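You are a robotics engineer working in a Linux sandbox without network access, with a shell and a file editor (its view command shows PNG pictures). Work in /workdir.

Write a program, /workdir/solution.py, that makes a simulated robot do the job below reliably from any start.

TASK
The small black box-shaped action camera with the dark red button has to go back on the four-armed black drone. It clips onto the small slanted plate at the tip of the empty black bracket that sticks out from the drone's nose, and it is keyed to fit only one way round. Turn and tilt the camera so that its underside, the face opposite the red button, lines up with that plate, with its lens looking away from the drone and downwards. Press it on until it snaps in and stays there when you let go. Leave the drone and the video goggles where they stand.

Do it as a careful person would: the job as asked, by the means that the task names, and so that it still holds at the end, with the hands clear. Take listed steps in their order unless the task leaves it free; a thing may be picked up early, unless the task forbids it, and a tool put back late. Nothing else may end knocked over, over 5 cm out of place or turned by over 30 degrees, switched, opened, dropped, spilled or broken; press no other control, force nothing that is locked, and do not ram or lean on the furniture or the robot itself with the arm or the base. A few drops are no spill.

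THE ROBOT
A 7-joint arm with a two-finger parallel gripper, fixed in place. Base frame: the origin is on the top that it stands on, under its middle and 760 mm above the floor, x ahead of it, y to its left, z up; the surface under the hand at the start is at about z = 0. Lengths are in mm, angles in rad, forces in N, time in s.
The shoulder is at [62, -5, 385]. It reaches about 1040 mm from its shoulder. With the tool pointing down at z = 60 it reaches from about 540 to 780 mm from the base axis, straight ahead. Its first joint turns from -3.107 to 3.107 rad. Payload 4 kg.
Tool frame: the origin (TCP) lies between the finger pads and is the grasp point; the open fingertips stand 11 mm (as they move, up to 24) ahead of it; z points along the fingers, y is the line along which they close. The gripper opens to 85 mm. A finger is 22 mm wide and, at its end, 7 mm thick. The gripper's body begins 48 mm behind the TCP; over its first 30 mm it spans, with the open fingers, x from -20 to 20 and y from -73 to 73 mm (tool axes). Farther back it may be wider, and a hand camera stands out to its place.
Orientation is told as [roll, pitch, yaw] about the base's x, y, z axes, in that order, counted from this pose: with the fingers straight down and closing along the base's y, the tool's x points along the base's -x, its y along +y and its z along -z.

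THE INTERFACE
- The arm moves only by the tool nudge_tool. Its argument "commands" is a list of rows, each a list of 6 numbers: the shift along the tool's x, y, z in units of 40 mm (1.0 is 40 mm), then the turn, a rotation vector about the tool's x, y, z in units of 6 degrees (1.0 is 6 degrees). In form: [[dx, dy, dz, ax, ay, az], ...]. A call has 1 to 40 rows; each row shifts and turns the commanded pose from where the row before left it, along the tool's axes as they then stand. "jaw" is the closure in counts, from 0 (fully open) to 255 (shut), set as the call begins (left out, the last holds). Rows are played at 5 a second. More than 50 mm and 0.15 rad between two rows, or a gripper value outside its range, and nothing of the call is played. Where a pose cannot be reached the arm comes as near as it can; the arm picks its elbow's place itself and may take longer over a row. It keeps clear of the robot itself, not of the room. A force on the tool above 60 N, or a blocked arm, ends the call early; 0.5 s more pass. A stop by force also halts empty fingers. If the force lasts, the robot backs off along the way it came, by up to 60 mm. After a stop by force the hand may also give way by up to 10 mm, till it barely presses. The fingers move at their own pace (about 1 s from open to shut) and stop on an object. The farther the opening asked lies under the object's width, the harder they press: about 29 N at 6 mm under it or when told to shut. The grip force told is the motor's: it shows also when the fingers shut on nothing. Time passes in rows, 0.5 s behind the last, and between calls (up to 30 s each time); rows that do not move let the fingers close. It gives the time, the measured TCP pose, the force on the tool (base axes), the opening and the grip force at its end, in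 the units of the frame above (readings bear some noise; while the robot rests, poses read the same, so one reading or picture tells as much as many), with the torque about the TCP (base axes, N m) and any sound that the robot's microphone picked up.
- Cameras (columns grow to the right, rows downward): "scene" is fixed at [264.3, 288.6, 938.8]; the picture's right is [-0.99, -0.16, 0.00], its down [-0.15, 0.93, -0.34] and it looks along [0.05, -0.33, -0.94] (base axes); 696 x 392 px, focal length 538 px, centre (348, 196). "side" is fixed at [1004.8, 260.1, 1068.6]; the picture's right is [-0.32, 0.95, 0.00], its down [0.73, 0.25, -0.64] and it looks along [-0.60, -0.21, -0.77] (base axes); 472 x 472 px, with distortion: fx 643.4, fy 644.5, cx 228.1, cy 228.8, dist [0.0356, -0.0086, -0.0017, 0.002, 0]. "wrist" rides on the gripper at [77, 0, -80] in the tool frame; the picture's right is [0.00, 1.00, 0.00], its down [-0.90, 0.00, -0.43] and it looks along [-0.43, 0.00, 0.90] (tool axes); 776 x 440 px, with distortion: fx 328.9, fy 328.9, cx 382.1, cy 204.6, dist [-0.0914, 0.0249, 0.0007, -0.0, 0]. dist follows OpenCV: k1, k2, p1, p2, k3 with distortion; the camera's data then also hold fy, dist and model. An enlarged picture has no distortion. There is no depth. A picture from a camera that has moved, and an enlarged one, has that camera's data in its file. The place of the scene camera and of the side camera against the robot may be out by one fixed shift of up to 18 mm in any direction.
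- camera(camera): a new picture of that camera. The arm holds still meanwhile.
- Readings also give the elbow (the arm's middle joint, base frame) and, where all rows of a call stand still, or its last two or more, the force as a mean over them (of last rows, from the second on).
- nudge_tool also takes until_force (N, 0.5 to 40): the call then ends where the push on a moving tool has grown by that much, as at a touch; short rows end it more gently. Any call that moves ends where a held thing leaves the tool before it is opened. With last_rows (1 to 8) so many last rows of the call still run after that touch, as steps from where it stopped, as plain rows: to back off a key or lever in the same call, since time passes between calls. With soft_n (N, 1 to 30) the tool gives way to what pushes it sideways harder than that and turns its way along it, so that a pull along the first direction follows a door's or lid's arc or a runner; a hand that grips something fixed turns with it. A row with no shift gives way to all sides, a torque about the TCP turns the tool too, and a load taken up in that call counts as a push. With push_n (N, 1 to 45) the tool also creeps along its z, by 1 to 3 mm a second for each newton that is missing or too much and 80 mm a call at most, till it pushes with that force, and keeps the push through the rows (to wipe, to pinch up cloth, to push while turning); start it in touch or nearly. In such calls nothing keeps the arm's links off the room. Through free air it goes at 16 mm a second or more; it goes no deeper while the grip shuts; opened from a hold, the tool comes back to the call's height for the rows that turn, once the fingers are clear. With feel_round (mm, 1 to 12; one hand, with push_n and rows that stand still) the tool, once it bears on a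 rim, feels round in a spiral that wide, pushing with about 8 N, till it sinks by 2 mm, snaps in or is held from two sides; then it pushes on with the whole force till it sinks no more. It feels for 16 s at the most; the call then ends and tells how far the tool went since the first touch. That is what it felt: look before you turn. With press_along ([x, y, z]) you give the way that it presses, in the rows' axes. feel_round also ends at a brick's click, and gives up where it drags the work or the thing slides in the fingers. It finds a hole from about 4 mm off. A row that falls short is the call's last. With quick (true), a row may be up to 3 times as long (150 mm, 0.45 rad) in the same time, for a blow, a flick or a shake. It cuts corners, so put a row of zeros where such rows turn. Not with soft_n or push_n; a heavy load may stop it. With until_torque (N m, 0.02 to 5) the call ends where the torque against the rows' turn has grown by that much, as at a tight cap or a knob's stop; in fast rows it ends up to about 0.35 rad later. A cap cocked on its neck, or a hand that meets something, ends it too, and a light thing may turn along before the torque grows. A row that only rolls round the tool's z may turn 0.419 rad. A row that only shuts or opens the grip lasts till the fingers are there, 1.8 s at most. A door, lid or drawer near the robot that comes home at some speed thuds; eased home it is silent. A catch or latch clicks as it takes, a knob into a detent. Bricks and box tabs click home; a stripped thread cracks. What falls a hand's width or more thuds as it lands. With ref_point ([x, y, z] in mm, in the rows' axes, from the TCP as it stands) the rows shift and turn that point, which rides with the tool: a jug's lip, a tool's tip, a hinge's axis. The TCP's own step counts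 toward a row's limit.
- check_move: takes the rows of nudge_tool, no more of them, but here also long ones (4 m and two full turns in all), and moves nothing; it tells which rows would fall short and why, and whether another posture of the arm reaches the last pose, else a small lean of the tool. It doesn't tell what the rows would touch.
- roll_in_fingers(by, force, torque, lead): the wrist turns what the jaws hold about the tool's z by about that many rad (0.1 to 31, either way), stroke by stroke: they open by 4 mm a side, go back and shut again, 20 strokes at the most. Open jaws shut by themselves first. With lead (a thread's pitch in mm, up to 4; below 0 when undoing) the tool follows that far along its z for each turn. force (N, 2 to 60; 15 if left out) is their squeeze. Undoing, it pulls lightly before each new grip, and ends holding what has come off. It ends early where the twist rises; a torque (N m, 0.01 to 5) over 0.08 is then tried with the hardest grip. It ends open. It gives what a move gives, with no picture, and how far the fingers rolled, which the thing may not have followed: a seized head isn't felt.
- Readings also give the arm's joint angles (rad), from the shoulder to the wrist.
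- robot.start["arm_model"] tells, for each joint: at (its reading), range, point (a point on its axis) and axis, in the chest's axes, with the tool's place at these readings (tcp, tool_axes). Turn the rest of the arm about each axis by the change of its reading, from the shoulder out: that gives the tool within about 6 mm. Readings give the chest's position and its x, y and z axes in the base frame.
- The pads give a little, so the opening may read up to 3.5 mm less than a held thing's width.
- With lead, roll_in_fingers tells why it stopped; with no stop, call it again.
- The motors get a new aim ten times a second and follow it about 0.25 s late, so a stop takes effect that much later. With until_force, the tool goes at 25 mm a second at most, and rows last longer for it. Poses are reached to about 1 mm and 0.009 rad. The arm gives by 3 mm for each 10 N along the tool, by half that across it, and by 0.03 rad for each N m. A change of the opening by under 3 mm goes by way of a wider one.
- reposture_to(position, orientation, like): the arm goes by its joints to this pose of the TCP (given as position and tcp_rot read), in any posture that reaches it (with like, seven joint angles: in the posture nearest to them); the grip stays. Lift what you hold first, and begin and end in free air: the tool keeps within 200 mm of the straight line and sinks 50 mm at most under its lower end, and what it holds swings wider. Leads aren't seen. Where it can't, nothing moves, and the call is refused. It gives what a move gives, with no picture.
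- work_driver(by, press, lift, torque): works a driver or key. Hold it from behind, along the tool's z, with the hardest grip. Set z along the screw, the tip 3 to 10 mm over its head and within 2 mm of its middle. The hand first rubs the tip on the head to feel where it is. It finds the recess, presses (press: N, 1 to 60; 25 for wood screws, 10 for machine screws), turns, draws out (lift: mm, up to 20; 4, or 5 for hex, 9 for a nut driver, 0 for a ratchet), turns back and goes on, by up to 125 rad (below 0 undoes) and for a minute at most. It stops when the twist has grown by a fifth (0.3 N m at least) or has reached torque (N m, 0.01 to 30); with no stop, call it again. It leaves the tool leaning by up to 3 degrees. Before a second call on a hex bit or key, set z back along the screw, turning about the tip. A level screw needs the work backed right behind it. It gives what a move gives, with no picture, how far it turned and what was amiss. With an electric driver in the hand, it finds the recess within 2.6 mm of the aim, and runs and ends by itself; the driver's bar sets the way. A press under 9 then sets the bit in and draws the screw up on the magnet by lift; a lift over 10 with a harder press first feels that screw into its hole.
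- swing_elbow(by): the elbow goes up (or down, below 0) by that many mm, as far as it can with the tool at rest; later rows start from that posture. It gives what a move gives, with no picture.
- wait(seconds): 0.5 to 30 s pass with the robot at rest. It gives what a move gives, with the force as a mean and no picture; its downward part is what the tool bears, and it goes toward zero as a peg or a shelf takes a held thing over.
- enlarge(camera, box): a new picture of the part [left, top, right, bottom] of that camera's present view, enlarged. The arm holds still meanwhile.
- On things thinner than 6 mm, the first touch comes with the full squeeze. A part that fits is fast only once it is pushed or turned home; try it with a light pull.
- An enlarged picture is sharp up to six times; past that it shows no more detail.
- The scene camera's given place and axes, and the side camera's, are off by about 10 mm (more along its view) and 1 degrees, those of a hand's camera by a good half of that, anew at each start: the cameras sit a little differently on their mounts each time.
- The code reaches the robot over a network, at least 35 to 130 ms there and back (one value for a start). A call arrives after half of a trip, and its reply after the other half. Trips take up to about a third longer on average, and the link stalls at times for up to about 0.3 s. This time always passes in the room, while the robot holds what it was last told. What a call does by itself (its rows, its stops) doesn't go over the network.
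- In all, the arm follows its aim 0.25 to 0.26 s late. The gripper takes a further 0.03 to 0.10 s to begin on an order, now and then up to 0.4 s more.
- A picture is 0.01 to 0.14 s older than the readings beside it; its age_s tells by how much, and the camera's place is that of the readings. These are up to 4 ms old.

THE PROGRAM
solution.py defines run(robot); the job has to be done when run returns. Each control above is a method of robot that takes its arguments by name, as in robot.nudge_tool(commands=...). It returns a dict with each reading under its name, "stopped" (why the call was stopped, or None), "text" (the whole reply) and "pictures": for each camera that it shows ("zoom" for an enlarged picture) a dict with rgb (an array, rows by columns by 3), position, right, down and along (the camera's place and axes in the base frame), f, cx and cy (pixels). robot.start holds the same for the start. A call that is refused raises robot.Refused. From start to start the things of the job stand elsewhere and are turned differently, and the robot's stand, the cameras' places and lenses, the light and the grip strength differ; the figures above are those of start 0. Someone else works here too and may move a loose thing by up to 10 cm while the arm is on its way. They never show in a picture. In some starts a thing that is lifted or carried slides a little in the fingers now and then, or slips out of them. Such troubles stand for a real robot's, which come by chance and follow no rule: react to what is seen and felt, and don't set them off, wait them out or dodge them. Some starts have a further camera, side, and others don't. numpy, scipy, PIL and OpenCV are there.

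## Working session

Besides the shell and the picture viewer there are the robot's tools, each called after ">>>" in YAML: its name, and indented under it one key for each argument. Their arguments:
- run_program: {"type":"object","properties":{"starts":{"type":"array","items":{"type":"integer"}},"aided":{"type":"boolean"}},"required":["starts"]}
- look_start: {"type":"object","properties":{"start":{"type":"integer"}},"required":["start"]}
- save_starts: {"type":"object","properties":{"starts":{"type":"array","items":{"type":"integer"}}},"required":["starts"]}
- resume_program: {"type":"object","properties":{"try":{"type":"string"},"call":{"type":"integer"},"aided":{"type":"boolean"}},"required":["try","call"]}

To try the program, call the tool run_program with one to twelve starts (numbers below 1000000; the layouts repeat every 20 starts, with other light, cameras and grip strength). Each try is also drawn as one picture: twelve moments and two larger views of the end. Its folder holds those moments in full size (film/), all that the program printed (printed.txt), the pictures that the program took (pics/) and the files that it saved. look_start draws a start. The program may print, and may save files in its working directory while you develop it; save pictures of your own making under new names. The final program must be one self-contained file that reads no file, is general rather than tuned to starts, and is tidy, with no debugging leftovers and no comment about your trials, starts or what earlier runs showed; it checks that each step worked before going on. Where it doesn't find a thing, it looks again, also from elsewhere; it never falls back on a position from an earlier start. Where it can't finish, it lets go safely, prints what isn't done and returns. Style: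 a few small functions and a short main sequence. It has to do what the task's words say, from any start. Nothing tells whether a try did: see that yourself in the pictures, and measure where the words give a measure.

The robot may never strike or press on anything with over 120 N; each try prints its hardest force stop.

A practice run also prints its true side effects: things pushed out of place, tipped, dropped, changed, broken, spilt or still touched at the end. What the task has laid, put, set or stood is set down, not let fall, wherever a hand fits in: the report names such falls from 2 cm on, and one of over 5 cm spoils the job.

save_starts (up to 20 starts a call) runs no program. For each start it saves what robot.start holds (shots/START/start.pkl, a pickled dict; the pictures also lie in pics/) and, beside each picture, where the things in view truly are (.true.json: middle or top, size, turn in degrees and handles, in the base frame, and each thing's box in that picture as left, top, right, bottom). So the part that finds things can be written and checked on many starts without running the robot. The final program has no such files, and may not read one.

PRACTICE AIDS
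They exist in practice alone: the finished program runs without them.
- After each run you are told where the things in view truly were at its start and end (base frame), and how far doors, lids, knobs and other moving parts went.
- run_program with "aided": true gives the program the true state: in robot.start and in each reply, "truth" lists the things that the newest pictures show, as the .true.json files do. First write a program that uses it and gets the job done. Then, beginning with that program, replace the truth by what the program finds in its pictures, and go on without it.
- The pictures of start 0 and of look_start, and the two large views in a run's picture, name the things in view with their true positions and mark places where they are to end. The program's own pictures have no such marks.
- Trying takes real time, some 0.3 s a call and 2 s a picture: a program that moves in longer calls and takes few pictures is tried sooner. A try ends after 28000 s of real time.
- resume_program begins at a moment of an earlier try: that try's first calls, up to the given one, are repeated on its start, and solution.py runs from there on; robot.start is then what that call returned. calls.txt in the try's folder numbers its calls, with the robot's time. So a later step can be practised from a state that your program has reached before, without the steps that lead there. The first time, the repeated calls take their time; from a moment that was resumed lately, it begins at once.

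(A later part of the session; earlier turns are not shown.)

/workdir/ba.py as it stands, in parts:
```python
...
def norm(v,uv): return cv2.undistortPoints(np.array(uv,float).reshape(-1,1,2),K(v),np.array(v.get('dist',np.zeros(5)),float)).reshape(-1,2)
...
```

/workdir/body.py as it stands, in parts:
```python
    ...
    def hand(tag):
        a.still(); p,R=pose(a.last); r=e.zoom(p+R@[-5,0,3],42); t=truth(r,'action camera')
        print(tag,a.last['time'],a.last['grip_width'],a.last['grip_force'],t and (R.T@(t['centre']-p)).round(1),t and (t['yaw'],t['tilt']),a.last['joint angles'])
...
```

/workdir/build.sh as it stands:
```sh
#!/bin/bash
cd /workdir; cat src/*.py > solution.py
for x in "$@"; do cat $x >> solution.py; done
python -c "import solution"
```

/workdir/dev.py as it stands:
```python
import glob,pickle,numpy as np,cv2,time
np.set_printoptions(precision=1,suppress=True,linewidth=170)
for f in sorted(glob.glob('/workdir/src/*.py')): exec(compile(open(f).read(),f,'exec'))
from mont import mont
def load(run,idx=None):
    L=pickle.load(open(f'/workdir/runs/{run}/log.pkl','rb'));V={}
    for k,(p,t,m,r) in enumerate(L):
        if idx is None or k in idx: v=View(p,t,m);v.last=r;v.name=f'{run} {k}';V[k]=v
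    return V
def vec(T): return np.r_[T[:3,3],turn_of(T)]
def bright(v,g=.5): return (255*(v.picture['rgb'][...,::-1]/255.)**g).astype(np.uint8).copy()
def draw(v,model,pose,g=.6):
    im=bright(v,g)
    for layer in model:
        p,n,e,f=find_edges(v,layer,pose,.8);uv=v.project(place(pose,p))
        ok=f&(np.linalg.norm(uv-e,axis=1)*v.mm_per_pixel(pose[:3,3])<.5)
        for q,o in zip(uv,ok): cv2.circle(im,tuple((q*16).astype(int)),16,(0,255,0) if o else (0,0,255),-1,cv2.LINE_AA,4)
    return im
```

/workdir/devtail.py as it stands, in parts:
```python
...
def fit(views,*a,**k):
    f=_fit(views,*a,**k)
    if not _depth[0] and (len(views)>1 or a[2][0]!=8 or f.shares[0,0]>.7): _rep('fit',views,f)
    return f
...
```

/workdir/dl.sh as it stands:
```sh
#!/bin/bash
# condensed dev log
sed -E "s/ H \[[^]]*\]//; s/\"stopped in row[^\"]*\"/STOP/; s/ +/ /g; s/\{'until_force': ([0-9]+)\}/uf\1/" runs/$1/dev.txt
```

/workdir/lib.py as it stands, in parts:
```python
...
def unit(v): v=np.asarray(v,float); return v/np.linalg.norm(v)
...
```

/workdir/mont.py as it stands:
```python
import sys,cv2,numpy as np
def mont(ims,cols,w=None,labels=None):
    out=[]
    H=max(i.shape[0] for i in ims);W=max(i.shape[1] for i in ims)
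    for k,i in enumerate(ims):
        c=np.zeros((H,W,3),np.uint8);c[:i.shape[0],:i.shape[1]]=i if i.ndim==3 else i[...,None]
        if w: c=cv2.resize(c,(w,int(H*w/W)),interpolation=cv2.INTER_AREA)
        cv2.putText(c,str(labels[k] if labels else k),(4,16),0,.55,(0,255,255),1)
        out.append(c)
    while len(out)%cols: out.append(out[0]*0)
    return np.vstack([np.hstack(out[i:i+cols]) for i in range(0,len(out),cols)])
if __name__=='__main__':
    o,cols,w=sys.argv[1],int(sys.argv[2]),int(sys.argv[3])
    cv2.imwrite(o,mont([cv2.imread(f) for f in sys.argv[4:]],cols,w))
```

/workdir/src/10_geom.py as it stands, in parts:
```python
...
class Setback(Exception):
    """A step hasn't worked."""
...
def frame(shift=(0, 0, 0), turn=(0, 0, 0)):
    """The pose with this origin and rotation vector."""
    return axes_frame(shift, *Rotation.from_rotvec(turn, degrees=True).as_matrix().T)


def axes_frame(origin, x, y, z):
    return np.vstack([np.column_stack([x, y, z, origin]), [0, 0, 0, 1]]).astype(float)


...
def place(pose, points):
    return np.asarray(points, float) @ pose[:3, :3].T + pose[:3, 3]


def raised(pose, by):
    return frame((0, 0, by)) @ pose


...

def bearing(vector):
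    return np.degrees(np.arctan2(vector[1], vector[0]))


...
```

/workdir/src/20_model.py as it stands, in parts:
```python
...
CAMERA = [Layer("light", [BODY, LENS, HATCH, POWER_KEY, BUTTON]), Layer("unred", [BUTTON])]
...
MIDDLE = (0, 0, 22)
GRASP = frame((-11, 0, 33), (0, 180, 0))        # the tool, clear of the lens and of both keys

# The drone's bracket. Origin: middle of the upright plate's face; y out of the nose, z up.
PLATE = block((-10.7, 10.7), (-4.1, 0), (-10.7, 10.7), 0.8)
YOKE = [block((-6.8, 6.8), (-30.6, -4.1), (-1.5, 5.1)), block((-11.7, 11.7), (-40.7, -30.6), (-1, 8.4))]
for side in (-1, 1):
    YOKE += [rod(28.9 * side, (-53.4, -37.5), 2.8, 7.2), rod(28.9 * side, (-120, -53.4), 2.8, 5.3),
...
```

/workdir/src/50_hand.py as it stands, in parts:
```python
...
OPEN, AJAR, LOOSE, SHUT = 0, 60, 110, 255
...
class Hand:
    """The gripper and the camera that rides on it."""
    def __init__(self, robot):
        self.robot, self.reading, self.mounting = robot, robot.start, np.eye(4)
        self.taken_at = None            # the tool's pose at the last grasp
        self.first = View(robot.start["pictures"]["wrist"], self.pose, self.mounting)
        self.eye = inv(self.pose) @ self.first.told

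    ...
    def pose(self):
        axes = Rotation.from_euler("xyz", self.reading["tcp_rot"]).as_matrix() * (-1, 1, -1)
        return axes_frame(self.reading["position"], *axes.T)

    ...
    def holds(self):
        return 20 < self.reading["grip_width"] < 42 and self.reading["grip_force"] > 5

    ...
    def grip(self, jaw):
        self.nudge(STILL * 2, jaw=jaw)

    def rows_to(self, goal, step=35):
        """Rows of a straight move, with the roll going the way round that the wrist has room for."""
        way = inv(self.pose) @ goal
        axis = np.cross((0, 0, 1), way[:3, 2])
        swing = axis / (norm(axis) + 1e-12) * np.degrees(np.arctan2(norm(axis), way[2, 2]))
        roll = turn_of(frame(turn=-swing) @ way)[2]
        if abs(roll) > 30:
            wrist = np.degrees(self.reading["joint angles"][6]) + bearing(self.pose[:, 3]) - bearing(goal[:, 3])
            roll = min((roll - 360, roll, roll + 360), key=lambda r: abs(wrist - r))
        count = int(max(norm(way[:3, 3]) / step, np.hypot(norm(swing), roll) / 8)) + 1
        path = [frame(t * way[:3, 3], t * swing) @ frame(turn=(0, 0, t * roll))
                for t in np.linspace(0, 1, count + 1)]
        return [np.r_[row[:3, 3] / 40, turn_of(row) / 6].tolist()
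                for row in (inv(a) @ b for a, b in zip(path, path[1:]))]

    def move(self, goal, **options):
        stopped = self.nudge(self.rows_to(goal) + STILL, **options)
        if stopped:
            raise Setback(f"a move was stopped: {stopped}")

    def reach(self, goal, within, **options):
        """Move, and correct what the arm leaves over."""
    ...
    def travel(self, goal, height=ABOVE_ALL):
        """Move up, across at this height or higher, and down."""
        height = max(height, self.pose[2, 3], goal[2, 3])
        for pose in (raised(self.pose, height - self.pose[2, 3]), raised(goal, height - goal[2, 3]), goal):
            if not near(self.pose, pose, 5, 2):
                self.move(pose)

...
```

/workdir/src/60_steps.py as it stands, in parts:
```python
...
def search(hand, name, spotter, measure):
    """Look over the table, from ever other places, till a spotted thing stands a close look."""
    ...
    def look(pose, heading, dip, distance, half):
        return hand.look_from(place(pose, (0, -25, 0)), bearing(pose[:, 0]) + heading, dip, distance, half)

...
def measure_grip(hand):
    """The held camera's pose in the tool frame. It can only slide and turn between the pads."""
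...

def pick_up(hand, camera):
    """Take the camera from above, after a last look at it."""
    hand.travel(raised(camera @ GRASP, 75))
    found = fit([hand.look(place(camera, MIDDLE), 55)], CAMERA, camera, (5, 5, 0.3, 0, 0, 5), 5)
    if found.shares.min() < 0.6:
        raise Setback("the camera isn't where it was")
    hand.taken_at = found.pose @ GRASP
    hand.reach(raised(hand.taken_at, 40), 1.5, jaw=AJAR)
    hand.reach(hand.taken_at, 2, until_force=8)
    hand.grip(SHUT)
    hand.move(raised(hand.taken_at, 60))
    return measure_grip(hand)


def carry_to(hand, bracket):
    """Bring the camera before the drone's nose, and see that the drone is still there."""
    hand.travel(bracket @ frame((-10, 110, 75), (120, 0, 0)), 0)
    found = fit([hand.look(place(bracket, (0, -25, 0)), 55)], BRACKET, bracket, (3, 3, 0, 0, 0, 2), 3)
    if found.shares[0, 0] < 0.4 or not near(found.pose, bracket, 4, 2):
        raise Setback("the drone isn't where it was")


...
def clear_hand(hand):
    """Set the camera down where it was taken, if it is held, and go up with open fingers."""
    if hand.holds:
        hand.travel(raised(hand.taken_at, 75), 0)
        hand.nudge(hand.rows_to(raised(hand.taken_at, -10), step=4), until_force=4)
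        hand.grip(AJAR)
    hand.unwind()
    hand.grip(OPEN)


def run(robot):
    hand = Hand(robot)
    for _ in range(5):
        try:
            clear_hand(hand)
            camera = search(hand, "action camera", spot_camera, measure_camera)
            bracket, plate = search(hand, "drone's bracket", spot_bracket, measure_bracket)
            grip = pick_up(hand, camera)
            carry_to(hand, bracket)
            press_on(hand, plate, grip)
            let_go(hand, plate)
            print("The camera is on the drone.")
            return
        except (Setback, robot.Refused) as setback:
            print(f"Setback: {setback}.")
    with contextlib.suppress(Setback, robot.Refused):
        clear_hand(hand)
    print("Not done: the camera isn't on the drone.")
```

```bash
cd /workdir && for s in 40 41 42 43 44 45 46 47 48 49; do echo == $s; ./dl.sh 015_start$s | grep -E "best \[3|fit \[10,|best \[10|fit \[1[35]\]" | cut -d' ' -f2- | cut -c1-170; ./dl.sh 015_start$s | tail -1; done
```

```text
== 40
best [3, 4, 5, 6] [350.2 178.4 -0.3 -0. 0.2 0.4] [[98, 100], [96, 96], [92, 94], [97, 89]]
best [10] [ 557.7 -105.6 146.2 0. 0. 0.5] [[81, 100]]
fit [10, 11, 12] [ 556.9 -105.3 143.8 -0.7 0.2 0.8] [[69, 43], [90, 100], [63, 80]]
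best [10, 11, 12] [ 557. -113.6 145.8 0.1 0.2 0.8] [[59], [79], [74]]
fit [13] [350.4 177.6 -0.1 -0. 0.2 0.4] [[93, 95]]
fit [15] [ 558.6 -103.4 143.8 -0.7 0.2 0.4] [[85, 72]]
164.7 fit [18] [ 557.2 -103.8 144.4 0.4 -126.4 -127.7] [[76, 98]]
== 41
best [3, 4, 5, 6] [349.1 178.7 -1. -0.1 0.1 0.3] [[97, 98], [96, 100], [92, 98], [95, 89]]
best [10] [ 556.8 -105.3 145.9 0. 0. 0.3] [[79, 100]]
fit [10, 11, 12] [ 556. -105.2 143.4 -0.5 0.2 0.5] [[73, 100], [90, 100], [63, 80]]
best [10, 11, 12] [ 556.1 -113.5 145.3 -0. 0.2 0.5] [[52], [80], [57]]
fit [13] [349.5 177.6 -0.9 -0.1 0.1 0.3] [[92, 96]]
fit [15] [ 557.1 -105.1 143.4 -0.5 0.2 0.3] [[82, 72]]
168.4 fit [18] [ 556. -104.1 143.5 0.2 -126.3 -127.8] [[66, 96]]
== 42
best [3, 4, 5, 6] [349.3 178.7 -0.3 0. 0.1 0.4] [[99, 100], [92, 96], [88, 96], [96, 91]]
best [10] [ 556.5 -105.1 145.7 0. 0. 0.5] [[82, 100]]
fit [10, 11, 12] [ 556.1 -104.9 144.3 -0.5 0.1 0.6] [[74, 75], [89, 100], [84, 80]]
best [10, 11, 12] [ 556.2 -113.1 146.2 0.5 0.2 0.6] [[57], [79], [75]]
fit [13] [349.7 178.2 -0.2 0. 0.1 0.4] [[95, 95]]
fit [15] [ 557.6 -103.7 144.3 -0.5 0.1 0.4] [[86, 72]]
194.3 fit [19] [ 556.5 -103.8 144.8 0.4 -125.7 -128.3] [[72, 84]]
== 43
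best [3, 4, 5, 6] [349.2 178.6 0.3 0.1 0.2 0.3] [[99, 100], [96, 96], [95, 98], [93, 93]]
best [10] [ 556.4 -105.5 146.3 0. 0. 0.3] [[84, 100]]
fit [10, 11, 12] [ 556.3 -105.7 144.2 -0.1 0.6 0.2] [[79, 100], [89, 100], [75, 80]]
best [10, 11, 12] [ 556.3 -114. 146.1 0.1 0.6 0.2] [[31], [76], [48]]
fit [13] [349.5 178.7 0.4 0.1 0.2 0.2] [[97, 96]]
fit [15] [ 556.7 -105. 144.2 -0.1 0.6 0.3] [[85, 72]]
158.8 fit [18] [ 556.8 -103.4 145.1 -0.7 -126.4 -127.4] [[70, 96]]
== 44
best [3, 4, 5, 6] [300.6 179.4 -0.1 0. 0. 0.2] [[98, 98], [85, 96], [90, 94], [96, 93]]
best [10] [ 507.8 -104.8 145.9 0. 0. 0.3] [[79, 100]]
fit [10, 11, 12] [ 507.4 -104.6 144.3 -0.4 0.3 0.4] [[75, 93], [89, 100], [78, 90]]
best [10, 11, 12] [ 507.4 -112.9 146.1 -0. 0.3 0.4] [[59], [80], [76]]
fit [13] [300.7 178.8 0.1 0. 0. 0.2] [[97, 98]]
fit [15] [ 507.9 -103.6 144.2 -0.4 0.3 0.3] [[86, 72]]
174.1 fit [18] [ 507.7 -102.9 144.7 0.4 -126.7 -127.8] [[68, 76]]
== 45
best [3, 4, 5, 6] [350.1 178.4 0.3 0. 0.1 0.5] [[99, 100], [95, 98], [87, 96], [93, 91]]
best [10] [ 556.9 -105.8 146.6 0. 0. 0.5] [[82, 100]]
fit [10, 11, 12] [ 557. -105.5 144.5 -0.2 0.4 0.4] [[70, 75], [89, 100], [85, 100]]
best [10, 11, 12] [ 557. -113.7 146.3 1. 0.4 0.4] [[58], [80], [74]]
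fit [13] [349.9 178.1 0.4 0. 0.1 0.5] [[96, 95]]
fit [15] [ 558.1 -103.8 144.5 -0.2 0.4 0.3] [[85, 72]]
172.3 fit [18] [ 557.2 -103.7 144.9 0.3 -125.6 -128.3] [[70, 90]]
== 46
best [3, 4, 5, 6] [348.9 179. -0.2 -0.2 0.1 0. ] [[98, 98], [93, 96], [94, 94], [94, 95]]
best [10] [ 556.6 -104.9 146. 0. 0. 0. ] [[84, 100]]
fit [10, 11, 12] [ 555.8 -104.9 144.1 -0.4 -0. 0.2] [[72, 68], [89, 100], [85, 80]]
best [10, 11, 12] [ 555.8 -113.2 145.9 -0.1 -0. 0.2] [[54], [80], [75]]
fit [13] [349.3 177.4 -0.3 -0.2 0.1 0. ] [[97, 95]]
fit [15] [ 557.4 -103.4 144.1 -0.4 -0. 0.2] [[83, 72]]
173.5 fit [18] [ 556. -103.8 143.8 0.5 -126.6 -127.8] [[73, 86]]
== 47
best [3, 4, 5, 6] [350.7 178.7 -0. -0.1 0. -0.3] [[100, 100], [92, 98], [88, 96], [95, 97]]
best [10] [ 558.1 -105.5 146.4 0. 0. -0.2] [[81, 100]]
fit [10, 11, 12] [ 557.8 -105.1 144.3 -0.5 0.5 -0.1] [[77, 62], [89, 100], [62, 60]]
best [10, 11, 12] [ 557.8 -113.4 146.2 -0.4 0.5 -0.1] [[64], [79], [41]]
fit [13] [350.3 178.8 0.2 -0.1 0. -0.3] [[86, 93]]
fit [15] [ 558.2 -105.1 144.3 -0.5 0.5 -0.1] [[84, 72]]
161.7 fit [18] [ 557.4 -103. 144.7 0.2 126.9 127.6] [[77, 79]]
== 48
best [3, 4, 5, 6] [350.6 177.1 0.5 0.2 -0.1 0.5] [[99, 98], [91, 98], [89, 96], [97, 93]]
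best [10] [ 556.8 -107. 146.8 0. 0. 0.6] [[79, 100]]
fit [10, 11, 12] [ 557.1 -106.8 144.5 -0.3 0.5 0.3] [[73, 62], [86, 100], [64, 90]]
best [10, 11, 12] [ 557.1 -115.1 146.4 -0.7 0.5 0.3] [[56], [80], [25]]
fit [13] [350.1 178.6 0.7 0.2 -0.1 0.5] [[80, 96]]
fit [15] [ 557.6 -105.2 144.5 -0.3 0.5 0.4] [[85, 81]]
166.6 fit [18] [ 557.7 -104.3 145.7 -0.2 -127.1 -126.9] [[75, 71]]
== 49
best [3, 4, 5, 6] [350.2 178.3 -0.3 0.1 0.1 0.5] [[99, 100], [96, 98], [85, 94], [96, 95]]
best [10] [ 557.2 -105.6 146.1 0. 0. 0.6] [[83, 100]]
fit [10, 11, 12] [ 556.9 -105.4 143.9 -0.5 0.5 0.6] [[77, 81], [90, 100], [71, 100]]
best [10, 11, 12] [ 557. -113.6 145.7 1.2 0.6 0.6] [[70], [76], [73]]
fit [13] [349.7 179.1 -0.1 0.1 0.1 0.4] [[92, 96]]
fit [15] [ 556.9 -105.6 143.9 -0.5 0.5 0.5] [[80, 81]]
163.9 fit [18] [ 557. -103.4 145.1 -0.2 -125.4 -128.2] [[68, 98]]
```

```bash
cd /workdir && sed -n 38,60p runs/015_start40/calls.txt | cut -c1-150; cat tol.py | head -40; ls runs/015_start40/pics | head -5
```

```text
38 82.3 s enlarge
39 84.2 s nudge_tool
40 86.7 s nudge_tool
41 88.9 s nudge_tool
42 89.1 s enlarge
43 92.2 s nudge_tool
44 96.1 s nudge_tool
45 99.0 s nudge_tool
46 99.1 s enlarge
47 100.9 s nudge_tool
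48 103.8 s nudge_tool
49 106.2 s nudge_tool
50 107.8 s nudge_tool
51 108.0 s enlarge
52 117.7 s nudge_tool
53 123.8 s nudge_tool
54 123.9 s enlarge
55 126.1 s nudge_tool
56 126.2 s enlarge
57 132.7 s nudge_tool
58 132.8 s enlarge
59 141.9 s nudge_tool
60 144.4 s nudge_tool

def run(robot):
    hand=Hand.__new__(Hand);hand.robot=robot;hand.reading=robot.start
    plate=frame((557.2,-105.8,144.4));grip=frame((0,.5,-.6))@inv(GRASP)
    for off in TESTS:
        def tool_at(gap): return plate@frame((off[0],gap,off[1]))@frame(turn=off[2:])@SEAT@inv(grip)
        hand.reach(tool_at(15));e=(inv(tool_at(15))@hand.pose)[:2,3].round(1)
        hand.nudge(hand.rows_to(tool_at(-3),step=2),until_force=5)
        r=hand.reading;print(off,e,r['position'],r['wrist_force'],'snap' in r['text'])
        if 'snap' in r['text']: break
        hand.move(tool_at(20))
TESTS=[(-.5,0,0,0,a) for a in (18,15,13,11,9,7,5,3)]
000_scene.json
000_scene.png
000_side.json
000_side.png
000_wrist.json
```

```bash
cd /workdir && cp -r src old/src_v3 && python - <<'E'
import re
p='src/40_spot.py';s=open(p).read()
s=s[:s.index('\nFACES=')]
open(p,'w').write(s)
p='src/20_model.py';s=open(p).read()
s=s.replace('''GRASP = frame((-11, 0, 33), (0, 180, 0))        # the tool, clear of the lens and of both keys
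''','''GRASP = frame((-11, 0, 33), (0, 180, 0))        # the tool, clear of the lens and of both keys
FACES = ((0, 0, 0), (90, 0, 0), (-90, 0, 0), (0, 90, 0), (0, -90, 0), (180, 0, 0))   # turns onto each face
# For a fallen camera, by its direction that points up: the axis to turn up next, and where to grip.
RIGHTING = {(0, -1, 0): (0, (14, -8, 22)), (0, 1, 0): (0, (14, 8, 22)), (0, 0, -1): (0, (-6, 0, 8)),
            (1, 0, 0): (2, (-6, 0, 38)), (-1, 0, 0): (2, (-20, 0, 33))}
''')
open(p,'w').write(s)
p='src/50_hand.py';s=open(p).read()
s=s.replace("self.taken_at = None            # the tool's pose at the last grasp","self.rest = None                # the tool's pose for setting down what it holds")
s=s.replace('< 42 and','< 52 and')
open(p,'w').write(s)
p='src/60_steps.py';s=open(p).read()
a=s.index('def pick_up');b=s.index('def carry_to')
s=s[:a]+'''def take(hand, grasp):
    """Go in along the fingers, close them and lift."""
    hand.reach(grasp @ frame((0, 0, -40)), 1.5, jaw=AJAR)
    hand.reach(grasp, 2, until_force=8)
    hand.grip(SHUT)
    hand.rest = grasp
    hand.move(raised(grasp, 60))


def tip_up(hand, camera):
    """Turn a fallen camera onto its next face, by half a turn of the slanting hand."""
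    axis, point = RIGHTING[tuple(np.round(camera[2, :3]))]
    z = -unit(camera[:3, axis] + (0, 0, 1))
    y = unit(np.cross(z, (0, 0, 1)))
    grasp = axes_frame(place(camera, point), np.cross(y, z), y, z)
    hand.travel(grasp @ frame((0, 0, -60)))
    take(hand, grasp)
    hand.rest = grasp @ frame(turn=(0, 0, 180))
    clear_hand(hand)


def pick_up(hand, camera):
    """Take the camera from above, after a last look at it."""
    hand.travel(raised(camera @ GRASP, 75))
    found = fit([hand.look(place(camera, MIDDLE), 55)], CAMERA, camera, (5, 5, 0.3, 0, 0, 5), 5)
    if found.shares.min() < 0.6:
        raise Setback("the camera isn't where it was")
    take(hand, found.pose @ GRASP)
    return measure_grip(hand)


'''+s[b:]
s=s.replace('raised(hand.taken_at, 75)','raised(hand.rest, 75)').replace('raised(hand.taken_at, -10)','raised(hand.rest, -25)')
s=s.replace('''    for _ in range(5):
        try:
            clear_hand(hand)
            camera = search(hand, "action camera", spot_camera, measure_camera)
''','''    for _ in range(7):
        try:
            clear_hand(hand)
            camera = search(hand, "action camera", spot_camera, measure_camera)
            if camera[2, 2] < 0.9:
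                tip_up(hand, camera)
                continue
''')
open(p,'w').write(s)
p='src/10_geom.py';s=open(p).read()
s=s.replace('''def bearing(''','''def unit(vector):
    return vector / (norm(vector) + 1e-12)


def bearing(''')
open(p,'w').write(s)
p='src/50_hand.py';s=open(p).read()
s=s.replace("axis / (norm(axis) + 1e-12) * np","unit(axis) * np")
open(p,'w').write(s)
E
cat > droptail.py <<'E'


_run2=run
def run(robot):
    robot.start=robot.camera(camera='wrist')
    h=Hand(robot)
    h.move(raised(h.pose,40))
    h.move(frame(DROP[0],(0,0,DROP[1]))@frame(turn=DROP[2])@frame(turn=(0,180,0)))
    h.grip(OPEN);h.move(raised(h.pose,150))
    robot.start=robot.camera(camera='wrist')
    _run2(robot)
E
echo 'DROP=((340,200,85),20,(55,0,0))' > dropcfg.py; ./build.sh devtail.py droptail.py dropcfg.py
```

```text
(no output)
```

>>> resume_program:
  try: "015_start40"
  call: 50

```text
start 40: the program crashed; ended at 107 s after 1 calls; force stops 0; side effects: action camera is still touched; picture: runs/016_start40/film.png
truly, at the start (base frame, mm): camera tilt mount middle [557.0, -110.0, 145.0], turned to -0.0 degrees (shut 0.0, open 45.0); goggles top strap middle [602.0, -3.0, 41.0]; front left motor middle [787.0, -88.0, 210.0], turned to -0.0 degrees (shut 0.0, open 360.0); goggles head pad middle [590.0, 47.0, 4.0], turned -171.0 degrees; camera power button middle [384.0, 180.0, 24.0], slid to -0.0 (shut 0.0, open 1.0); first goggles side strap middle [674.0, 34.0, 18.0]; front right motor middle [327.0, -87.0, 210.0], turned to -0.0 degrees (shut 0.0, open 360.0); second goggles side strap middle [511.0, 2.0, 17.0]; camera record button middle [330.0, 180.0, 46.0], slid to -0.0 (shut 0.0, open 1.0); action camera middle [350.0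, 175.0, 23.0], turned 0.0 degrees; video receiver middle [756.0, 40.0, 10.0], turned -156.0 degrees; second receiver stub antenna middle [721.0, -13.0, 12.0], turned to -0.0 degrees (shut 0.0, open 90.0); goggles antenna middle [671.0, -168.0, 125.0], turned -170.0 degrees; video goggles middle [615.0, -107.0, 43.0], turned -170.0 degrees; transmitter calibrate button middle [407.0, -94.0, 57.0], slid to -0.0 (shut 0.0, open 1.0); transmitter beeper button middle [393.0, -90.0, 57.0], slid to -0.0 (shut 0.0, open 1.0)
truly, at the end (base frame, mm): camera tilt mount middle [557.0, -110.0, 145.0], turned to -0.0 degrees (shut 0.0, open 45.0); action camera middle [350.0, 176.0, 83.0], turned 1.0 degrees; camera record button middle [330.0, 180.0, 105.0], slid to -0.0 (shut 0.0, open 1.0); camera power button middle [384.0, 181.0, 83.0], slid to -0.0 (shut 0.0, open 1.0); second goggles side strap middle [511.0, 2.0, 17.0]; transmitter power button middle [367.0, -82.0, 57.0], slid to -0.0 (shut 0.0, open 1.0); transmitter bind button middle [380.0, -86.0, 57.0], slid to -0.0 (shut 0.0, open 1.0); transmitter beeper button middle [393.0, -90.0, 57.0], slid to -0.0 (shut 0.0, open 1.0); transmitter calibrate button middle [407.0, -94.0, 57.0], slid to -0.0 (shut 0.0, open 1.0); front right motor middle [327.0, -87.0, 210.0], turned to -0.0 degrees (shut 0.0, open 360.0); goggles head pad middle [590.0, 47.0, 4.0], turned -171.0 degrees; pitch stick middle [314.0, -117.0, 70.0], turned to 0.0 degrees (shut 0.0, open 25.0); roll gimbal middle [314.0, -117.0, 51.0], turned to -0.0 degrees (shut 0.0, open 25.0); radio transmitter middle [379.0, -110.0, 26.0], turned 163.0 degrees; goggles top strap middle [602.0, -3.0, 41.0]; throttle stick middle [430.0, -142.0, 68.0], turned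 to -25.0 degrees (shut -25.0, open 25.0)
truly, parts that move: camera tilt mount turns from 0 (shut) to 45 (open) degrees: -0 at the start, -0 to -0 on the way, -0 at the end; front left motor turns from 0 (shut) to 360 (open) degrees: -0 at the start, -0 to -0 on the way, -0 at the end; camera power button slides from 0 (shut) to 1 (open) mm: -0 at the start, -0 to -0 on the way, -0 at the end; front right motor turns from 0 (shut) to 360 (open) degrees: -0 at the start, -0 to -0 on the way, -0 at the end; camera record button slides from 0 (shut) to 1 (open) mm: -0 at the start, -0 to -0 on the way, -0 at the end; second receiver stub antenna turns from 0 (shut) to 90 (open) degrees: -0 at the start, -0 to -0 on the way, -0 at the end; transmitter calibrate button slides from 0 (shut) to 1 (open) mm: -0 at the start, -0 to -0 on the way, -0 at the end; transmitter beeper button slides from 0 (shut) to 1 (open) mm: -0 at the start, -0 to -0 on the way, -0 at the end
Traceback (most recent call last):
  File "solution.py", line 624, in run
    h=Hand(robot)
  File "solution.py", line 306, in __init__
    self.first = View(robot.start["pictures"]["wrist"], self.pose, self.mounting)
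                                                        ^^^^^^^^^
  File "solution.py", line 311, in pose
    axes = Rotation.from_euler("xyz", self.reading["tcp_rot"]).as_matrix() * (-1, 1, -1)
                                      ~~~~~~~~~~~~^^^^^^^^^^^
KeyError: 'tcp_rot'
```

```bash
cd /workdir && cat > droptail.py <<'E'


_run2=run
def run(robot):
    robot.start={**robot.start,**robot.camera(camera='wrist')}
    h=Hand(robot)
    h.move(raised(h.pose,40))
    h.move(frame(DROP[0],(0,0,DROP[1]))@frame(turn=DROP[2])@frame(turn=(0,180,0)))
    h.grip(OPEN);h.move(raised(h.pose,150))
    robot.start={**h.reading,**robot.camera(camera='wrist')}
    _run2(robot)
E
./build.sh devtail.py droptail.py dropcfg.py
```

```text
(no output)
```

>>> resume_program:
  try: "015_start40"
  call: 50

```text
start 40: the program ran to its end; ended at 311 s after 92 calls; force stops 0; side effects: none; picture: runs/017_start40/film.png
truly, at the start (base frame, mm): camera tilt mount middle [557.0, -110.0, 145.0], turned to -0.0 degrees (shut 0.0, open 45.0); goggles top strap middle [602.0, -3.0, 41.0]; front left motor middle [787.0, -88.0, 210.0], turned to -0.0 degrees (shut 0.0, open 360.0); goggles head pad middle [590.0, 47.0, 4.0], turned -171.0 degrees; camera power button middle [384.0, 180.0, 24.0], slid to -0.0 (shut 0.0, open 1.0); first goggles side strap middle [674.0, 34.0, 18.0]; front right motor middle [327.0, -87.0, 210.0], turned to -0.0 degrees (shut 0.0, open 360.0); second goggles side strap middle [511.0, 2.0, 17.0]; camera record button middle [330.0, 180.0, 46.0], slid to -0.0 (shut 0.0, open 1.0); action camera middle [350.0, 175.0, 23.0], turned 0.0 degrees; video receiver middle [756.0, 40.0, 10.0], turned -156.0 degrees; second receiver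 stub antenna middle [721.0, -13.0, 12.0], turned to -0.0 degrees (shut 0.0, open 90.0); goggles antenna middle [671.0, -168.0, 125.0], turned -170.0 degrees; video goggles middle [615.0, -107.0, 43.0], turned -170.0 degrees; transmitter calibrate button middle [407.0, -94.0, 57.0], slid to -0.0 (shut 0.0, open 1.0); transmitter beeper button middle [393.0, -90.0, 57.0], slid to -0.0 (shut 0.0, open 1.0)
truly, at the end (base frame, mm): camera tilt mount middle [557.0, -110.0, 145.0], turned to 0.3 degrees (shut 0.0, open 45.0); camera record button middle [577.0, -59.0, 146.0], slid to -0.0 (shut 0.0, open 1.0); action camera middle [557.0, -81.0, 142.0], turned 180.0 degrees; camera power button middle [523.0, -81.0, 147.0], slid to -0.0 (shut 0.0, open 1.0); goggles top strap middle [602.0, -3.0, 41.0]; second goggles side strap middle [511.0, 2.0, 17.0]; front right motor middle [327.0, -87.0, 210.0], turned to 0.0 degrees (shut 0.0, open 360.0); goggles head pad middle [590.0, 47.0, 4.0], turned -171.0 degrees; front left motor middle [787.0, -88.0, 210.0], turned to 0.0 degrees (shut 0.0, open 360.0); goggles antenna middle [671.0, -168.0, 125.0], turned -170.0 degrees; video goggles middle [615.0, -107.0, 43.0], turned -170.0 degrees; first goggles side strap middle [674.0, 34.0, 18.0]; goggles menu button middle [614.0, -175.0, 83.0], slid to -0.0 (shut 0.0, open 1.0); goggles band up button middle [626.0, -173.0, 83.0], slid to -0.0 (shut 0.0, open 1.0); goggles channel up button middle [637.0, -170.0, 83.0], slid to -0.0 (shut 0.0, open 1.0); goggles power button middle [649.0, -168.0, 83.0], slid to -0.0 (shut 0.0, open 1.0)
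truly, parts that move: camera tilt mount turns from 0 (shut) to 45 (open) degrees: -0 at the start, -0 to 0.3 on the way, 0.3 at the end; front left motor turns from 0 (shut) to 360 (open) degrees: -0 at the start, -0 to -0 on the way, 0 at the end; camera power button slides from 0 (shut) to 1 (open) mm: -0 at the start, -0 to -0 on the way, -0 at the end; front right motor turns from 0 (shut) to 360 (open) degrees: -0 at the start, -0 to -0 on the way, 0 at the end; camera record button slides from 0 (shut) to 1 (open) mm: -0 at the start, -0 to -0 on the way, -0 at the end; second receiver stub antenna turns from 0 (shut) to 90 (open) degrees: -0 at the start, -0 to -0 on the way, -0 at the end; transmitter calibrate button slides from 0 (shut) to 1 (open) mm: -0 at the start, -0 to -0 on the way, -0 at the end; transmitter beeper button slides from 0 (shut) to 1 (open) mm: -0 at the start, -0 to -0 on the way, -0 at the end
The camera is on the drone.
```

```bash
cd /workdir && ./dl.sh 017_start40 | cut -c1-190
```

```text
136.7 spot [[330.0, 260.0, 0.0], [882.0, -414.0, 0.0], [420.0, -388.0, 0.0], [590.0, 52.0, 0.0]]
140.9 fit [3] [329.7 257.9 1. -0.2 -0.5 -0.7] [[98, 100]]
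166.0 best [3, 4, 5, 6] [329.8 252.7 0.1 0.1 0.1 -0.8] [[99, 100], [90, 96], [90, 94], [93, 93]]
179.6 spot [[558.0, -110.0, 0.0], [558.0, -274.0, 180.0], [540.0, 32.0, 76.0], [852.0, -80.0, -108.0]]
190.4 best [10] [ 557.2 -105.5 146.2 0. 0. 0.5] [[82, 100]]
204.7 fit [10, 11, 12] [ 556.8 -105.5 144.3 -0.3 0.5 0.5] [[78, 100], [89, 100], [82, 80]]
204.7 best [10, 11, 12] [ 556.9 -113.8 146.1 0.4 0.5 0.5] [[26], [80], [73]]
214.6 fit [13] [330. 251.9 0.3 0.1 0.1 -0.8] [[98, 96]]
216.5 reach [319.1 252. 73.3] [[0.6, 0.1, -0.2]]
219.4 nudge 5 uf8 [319.6, 252.3, 33.2] F [0.2, -0.8, 0.1] w 65.1 []
219.4 reach [319. 252. 33.3] [[-0.6, 0.3, 0.1]]
223.5 best [14] [328.2 250.7 60.7 0.1 -0.1 -0.5] [[66, 82]]
223.5 fit [14] [328.2 250.7 60.8 0.1 -0.1 -0.5] [[67, 69]]
223.5 held [ 1.1 -1.3 -0.4] 30.9 19.7
238.9 fit [15] [ 558. -103.5 144.3 -0.3 0.5 0.3] [[84, 72]]
241.3 best [16] [555.4 -50.6 143.1 1.3 126.5 127.7] [[57, 63]]
241.3 fit [16] [555.8 -50.2 143.1 1.3 126.5 127.8] [[69, 87]]
241.3 held [ 1.5 0. -1.1] 30.9 19.8
250.6 best [17] [ 555.6 -84.6 143.3 -0.5 -126.7 -126.7] [[53, 63]]
250.6 fit [17] [ 556.8 -83.8 143.3 0. -126.5 -126.4] [[59, 90]]
250.6 held [ 1.2 -0.3 -1. ] 30.9 20.2
259.3 reach [566.2 -59. 144.6] [[-0.1, 0.7, 0.1]]
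261.5 nudge 8 uf8 [567.1, -73.9, 144.5] F [0.2, 2.2, -1.8] w 30.9 []
275.8 fast False [0.46, -0.23, -0.03, 0.0, -0.11, 0.15, 0.27, -0.08, -0.01, -0.2] [565.8, -65.0, 144.4]
277.2 best [18] [557.3 -81.4 142.8 3.5 126.3 126.4] [[58, 76]]
277.2 fit [18] [557.9 -81. 142.8 3.2 126.5 126.5] [[80, 93]]
277.2 held [ 3.8 -2.2 -4. ] 30.9 19.9
286.4 reach [563.8 -61.1 144.6] [[0.2, -0.5, -0.3]]
288.8 nudge 9 uf8 [564.1, -73.0, 144.6] F [-2.4, 6.1, -2.2] w 30.9 ['heard: snap']
297.3 fast True [6.4, 3.61, 2.29, 0.29, -1.66, -2.94] [564.0, -73.0, 144.8]
310.9 fit [19] [ 556.9 -104. 144.7 -0.2 -125.9 -127.8] [[70, 100]]
```

```bash
cd /workdir && cat > t10.py <<'E'
from dev import *
V=load('017_start40',[17,18,19])
ims=[]
for k,g in ((17,(1.2,-.3,-1.)),(18,(3.8,-2.2,-4.))):
    v=V[k];pose=v.tool@frame((g[0],0,g[1]),(0,g[2],0))@inv(GRASP)
    ims.append(draw(v,CAMERA,pose,.5));print(vec(v.tool),v.last['joint angles'])
cv2.imwrite('view/a.png',np.vstack(ims))
E
python t10.py; grep -n "" runs/017_start40/calls.txt | sed -n '108,122p'
```

```text
[566.1 -51.  144.2  90.2   2.    0.9] [0.843, 1.59, 0.73, 1.222, 0.538, 1.374, -0.792]
[566.5 -50.7 144.   90.2   2.    0.9] [0.843, 1.59, 0.728, 1.222, 0.538, 1.375, -0.794]
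108:108 232.8 s nudge_tool
109:109 238.9 s nudge_tool
110:110 239.0 s enlarge
111:111 241.3 s nudge_tool
112:112 241.4 s enlarge
113:113 250.6 s nudge_tool
114:114 250.7 s enlarge
115:115 259.3 s nudge_tool
116:116 261.5 s nudge_tool
117:117 262.9 s nudge_tool
118:118 264.4 s nudge_tool
119:119 265.8 s nudge_tool
120:120 267.2 s nudge_tool
121:121 268.6 s nudge_tool
122:122 270.1 s nudge_tool
```

View /workdir/view/a.png

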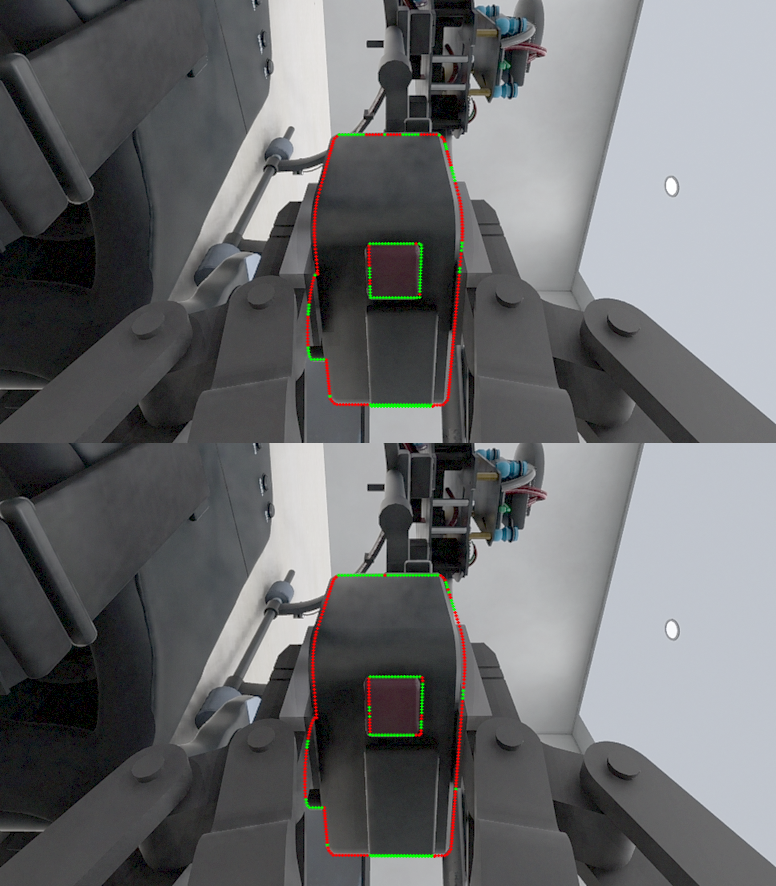

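```bash
cd /workdir && cat > droptail.py <<'E'


_run2=run
def run(robot):
    robot.start={**robot.start,**robot.camera(camera='wrist')}
    h=Hand(robot)
    h.move(raised(h.pose,40))
    g=frame(DROP[0],(0,0,DROP[1]))@frame(turn=DROP[2])@frame(turn=(0,180,0))
    h.move(raised(g,60));h.move(g)
    h.grip(LOOSE);h.move(h.pose@frame((0,0,-50)));h.move(raised(h.pose,150))
    robot.start={**h.reading,**robot.camera(camera='wrist')}
    _run2(robot)
E
echo 'DROP=((340,200,42),20,(-55,0,0))' > dropcfg.py; ./build.sh devtail.py droptail.py dropcfg.py
```

```text
(no output)
```

>>> resume_program:
  try: "015_start40"
  call: 50

```text
start 40: the program ran to its end; ended at 285 s after 80 calls; force stops 0; side effects: none; picture: runs/018_start40/film.png
truly, at the start (base frame, mm): camera tilt mount middle [557.0, -110.0, 145.0], turned to -0.0 degrees (shut 0.0, open 45.0); goggles top strap middle [602.0, -3.0, 41.0]; front left motor middle [787.0, -88.0, 210.0], turned to -0.0 degrees (shut 0.0, open 360.0); goggles head pad middle [590.0, 47.0, 4.0], turned -171.0 degrees; camera power button middle [384.0, 180.0, 24.0], slid to -0.0 (shut 0.0, open 1.0); first goggles side strap middle [674.0, 34.0, 18.0]; front right motor middle [327.0, -87.0, 210.0], turned to -0.0 degrees (shut 0.0, open 360.0); second goggles side strap middle [511.0, 2.0, 17.0]; camera record button middle [330.0, 180.0, 46.0], slid to -0.0 (shut 0.0, open 1.0); action camera middle [350.0, 175.0, 23.0], turned 0.0 degrees; video receiver middle [756.0, 40.0, 10.0], turned -156.0 degrees; second receiver stub antenna middle [721.0, -13.0, 12.0], turned to -0.0 degrees (shut 0.0, open 90.0); goggles antenna middle [671.0, -168.0, 125.0], turned -170.0 degrees; video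 goggles middle [615.0, -107.0, 43.0], turned -170.0 degrees; transmitter calibrate button middle [407.0, -94.0, 57.0], slid to -0.0 (shut 0.0, open 1.0); transmitter beeper button middle [393.0, -90.0, 57.0], slid to -0.0 (shut 0.0, open 1.0)
truly, at the end (base frame, mm): camera tilt mount middle [557.0, -110.0, 145.0], turned to -0.0 degrees (shut 0.0, open 45.0); camera record button middle [577.0, -59.0, 146.0], slid to -0.0 (shut 0.0, open 1.0); action camera middle [557.0, -81.0, 142.0], turned 180.0 degrees; camera power button middle [523.0, -81.0, 146.0], slid to -0.0 (shut 0.0, open 1.0); goggles top strap middle [602.0, -3.0, 41.0]; second goggles side strap middle [511.0, 2.0, 17.0]; front right motor middle [327.0, -87.0, 210.0], turned to -0.0 degrees (shut 0.0, open 360.0); goggles head pad middle [590.0, 47.0, 4.0], turned -171.0 degrees; front left motor middle [787.0, -88.0, 210.0], turned to -0.0 degrees (shut 0.0, open 360.0); goggles antenna middle [671.0, -168.0, 125.0], turned -170.0 degrees; video goggles middle [615.0, -107.0, 43.0], turned -170.0 degrees; first goggles side strap middle [674.0, 34.0, 18.0]; goggles menu button middle [614.0, -175.0, 83.0], slid to -0.0 (shut 0.0, open 1.0); goggles band up button middle [626.0, -173.0, 83.0], slid to -0.0 (shut 0.0, open 1.0); goggles channel up button middle [637.0, -170.0, 83.0], slid to -0.0 (shut 0.0, open 1.0); goggles power button middle [649.0, -168.0, 83.0], slid to -0.0 (shut 0.0, open 1.0)
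truly, parts that move: camera tilt mount turns from 0 (shut) to 45 (open) degrees: -0 at the start, -0 to -0 on the way, -0 at the end; front left motor turns from 0 (shut) to 360 (open) degrees: -0 at the start, -0 to -0 on the way, -0 at the end; camera power button slides from 0 (shut) to 1 (open) mm: -0 at the start, -0 to -0 on the way, -0 at the end; front right motor turns from 0 (shut) to 360 (open) degrees: -0 at the start, -0 to -0 on the way, -0 at the end; camera record button slides from 0 (shut) to 1 (open) mm: -0 at the start, -0 to -0 on the way, -0 at the end; second receiver stub antenna turns from 0 (shut) to 90 (open) degrees: -0 at the start, -0 to -0 on the way, -0 at the end; transmitter calibrate button slides from 0 (shut) to 1 (open) mm: -0 at the start, -0 to -0 on the way, -0 at the end; transmitter beeper button slides from 0 (shut) to 1 (open) mm: -0 at the start, -0 to -0 on the way, -0 at the end
The camera is on the drone.
```

```bash
cd /workdir && ./dl.sh 018_start40 | cut -c1-190
```

```text
138.7 spot [[364.0, 174.0, 0.0], [882.0, -414.0, 0.0], [420.0, -388.0, 0.0], [590.0, 52.0, 0.0]]
142.8 fit [3] [361.8 173.3 1.2 -0.1 -1. 16.7] [[97, 98]]
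168.5 best [3, 4, 5, 6] [360.4 168.3 -0.4 0.1 -0. 16.2] [[99, 98], [93, 95], [94, 94], [94, 93]]
183.5 spot [[558.0, -108.0, 0.0], [558.0, -276.0, 180.0], [542.0, 34.0, 72.0], [850.0, -82.0, -108.0]]
194.4 best [10] [ 557.9 -105.8 145.8 0. 0. 0.1] [[81, 100]]
208.7 fit [10, 11, 12] [ 557.2 -105.5 143.6 -0.5 0.3 0.3] [[74, 62], [90, 100], [78, 100]]
208.7 best [10, 11, 12] [ 557.3 -113.7 145.5 -0.1 0.3 0.3] [[54], [79], [68]]
219.1 fit [13] [360.6 167. -0.3 0.1 -0. 16.2] [[95, 95]]
220.8 reach [350. 163.8 72.7] [[-0.2, -0.0, -0.2]]
223.7 nudge 5 uf8 [349.3, 163.0, 32.8] F [-0.6, 0.5, 0.0] w 65.2 []
223.7 reach [350. 163.9 32.7] [[0.9, -0.6, -0.1]]
227.7 best [14] [362.3 166.5 60.3 0.3 -0.1 16.4] [[69, 88]]
227.7 fit [14] [362.3 166.5 60.3 0.4 -0.2 16.4] [[66, 73]]
227.7 held [-0.5 -0.4 -0.2] 30.7 20.1
243.2 fit [15] [ 557.8 -104.8 143.6 -0.5 0.3 0.2] [[84, 72]]
245.6 best [16] [ 554.9 -50.8 141.9 -0.5 -127.6 -126.7] [[56, 62]]
245.6 fit [16] [555.2 -49.9 141.9 1.1 127.6 126.7] [[54, 90]]
245.6 held [-0.6 0.6 -0.7] 30.7 19.6
254.9 best [17] [ 557.2 -85. 142.3 0.2 -126.5 -126.4] [[51, 65]]
254.9 fit [17] [ 557.6 -83.9 142.3 -0.4 -126.8 -126.7] [[51, 90]]
254.9 held [-0.3 0.3 -0.7] 30.7 19.5
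260.9 reach [568.2 -58.4 143.5] [[0.2, 0.2, -0.6]]
263.3 nudge 9 uf8 [567.9, -71.4, 144.5] F [-2.2, 5.6, -0.8] w 30.7 ['heard: snap']
272.1 fast True [4.39, 1.95, 0.75, -1.94, -2.29, -4.12] [567.9, -71.4, 144.5]
285.3 fit [18] [ 557.1 -104.2 144. 0.3 -126.7 -127.8] [[71, 94]]
```

```bash
cd /workdir && echo 'DROP=((340,170,58),20,(-82,0,0))' > dropcfg.py; ./build.sh devtail.py droptail.py dropcfg.py
```

```text
(no output)
```

>>> resume_program:
  try: "015_start40"
  call: 50

```text
start 40: the program ran to its end; ended at 827 s after 342 calls; force stops 0; side effects: none; picture: runs/019_start40/film.png
truly, at the start (base frame, mm): camera tilt mount middle [557.0, -110.0, 145.0], turned to -0.0 degrees (shut 0.0, open 45.0); goggles top strap middle [602.0, -3.0, 41.0]; front left motor middle [787.0, -88.0, 210.0], turned to -0.0 degrees (shut 0.0, open 360.0); goggles head pad middle [590.0, 47.0, 4.0], turned -171.0 degrees; camera power button middle [384.0, 180.0, 24.0], slid to -0.0 (shut 0.0, open 1.0); first goggles side strap middle [674.0, 34.0, 18.0]; front right motor middle [327.0, -87.0, 210.0], turned to -0.0 degrees (shut 0.0, open 360.0); second goggles side strap middle [511.0, 2.0, 17.0]; camera record button middle [330.0, 180.0, 46.0], slid to -0.0 (shut 0.0, open 1.0); action camera middle [350.0, 175.0, 23.0], turned 0.0 degrees; video receiver middle [756.0, 40.0, 10.0], turned -156.0 degrees; second receiver stub antenna middle [721.0, -13.0, 12.0], turned to -0.0 degrees (shut 0.0, open 90.0); goggles antenna middle [671.0, -168.0, 125.0], turned -170.0 degrees; video goggles middle [615.0, -107.0, 43.0], turned -170.0 degrees; transmitter calibrate button middle [407.0, -94.0, 57.0], slid to -0.0 (shut 0.0, open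 1.0); transmitter beeper button middle [393.0, -90.0, 57.0], slid to -0.0 (shut 0.0, open 1.0)
truly, at the end (base frame, mm): camera tilt mount middle [557.0, -110.0, 145.0], turned to -0.0 degrees (shut 0.0, open 45.0); front right motor middle [327.0, -87.0, 210.0], turned to -0.0 degrees (shut 0.0, open 360.0); front left motor middle [787.0, -88.0, 210.0], turned to -0.0 degrees (shut 0.0, open 360.0); transmitter calibrate button middle [407.0, -94.0, 57.0], slid to -0.0 (shut 0.0, open 1.0); throttle stick middle [430.0, -142.0, 68.0], turned to -25.0 degrees (shut -25.0, open 25.0); transmitter beeper button middle [393.0, -90.0, 57.0], slid to -0.0 (shut 0.0, open 1.0); transmitter bind button middle [380.0, -86.0, 57.0], slid to -0.0 (shut 0.0, open 1.0); transmitter power button middle [367.0, -82.0, 57.0], slid to -0.0 (shut 0.0, open 1.0); goggles antenna middle [671.0, -168.0, 125.0], turned -170.0 degrees; goggles top strap middle [602.0, -3.0, 41.0]; yaw gimbal middle [427.0, -151.0, 52.0], turned to 0.0 degrees (shut 0.0, open 25.0); pitch stick middle [314.0, -117.0, 70.0], turned to 0.0 degrees (shut 0.0, open 25.0); second goggles side strap middle [511.0, 2.0, 17.0]; quadcopter drone middle [553.0, -323.0, 134.0], turned 180.0 degrees; video goggles middle [615.0, -107.0, 43.0], turned -170.0 degrees; roll gimbal middle [314.0, -117.0, 51.0], turned to -0.0 degrees (shut 0.0, open 25.0)
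truly, parts that move: camera tilt mount turns from 0 (shut) to 45 (open) degrees: -0 at the start, -0 to -0 on the way, -0 at the end; front left motor turns from 0 (shut) to 360 (open) degrees: -0 at the start, -0 to -0 on the way, -0 at the end; camera power button slides from 0 (shut) to 1 (open) mm: -0 at the start, -0 to -0 on the way, -0 at the end; front right motor turns from 0 (shut) to 360 (open) degrees: -0 at the start, -0 to -0 on the way, -0 at the end; camera record button slides from 0 (shut) to 1 (open) mm: -0 at the start, -0 to -0 on the way, -0 at the end; second receiver stub antenna turns from 0 (shut) to 90 (open) degrees: -0 at the start, -0 to -0 on the way, -0 at the end; transmitter calibrate button slides from 0 (shut) to 1 (open) mm: -0 at the start, -0 to -0 on the way, -0 at the end; transmitter beeper button slides from 0 (shut) to 1 (open) mm: -0 at the start, -0 to -0 on the way, -0 at the end
Setback: the action camera wasn't found.
Setback: the action camera wasn't found.
Setback: the action camera wasn't found.
Setback: the action camera wasn't found.
Setback: the action camera wasn't found.
Setback: the action camera wasn't found.
Setback: the action camera wasn't found.
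Not done: the camera isn't on the drone.
```

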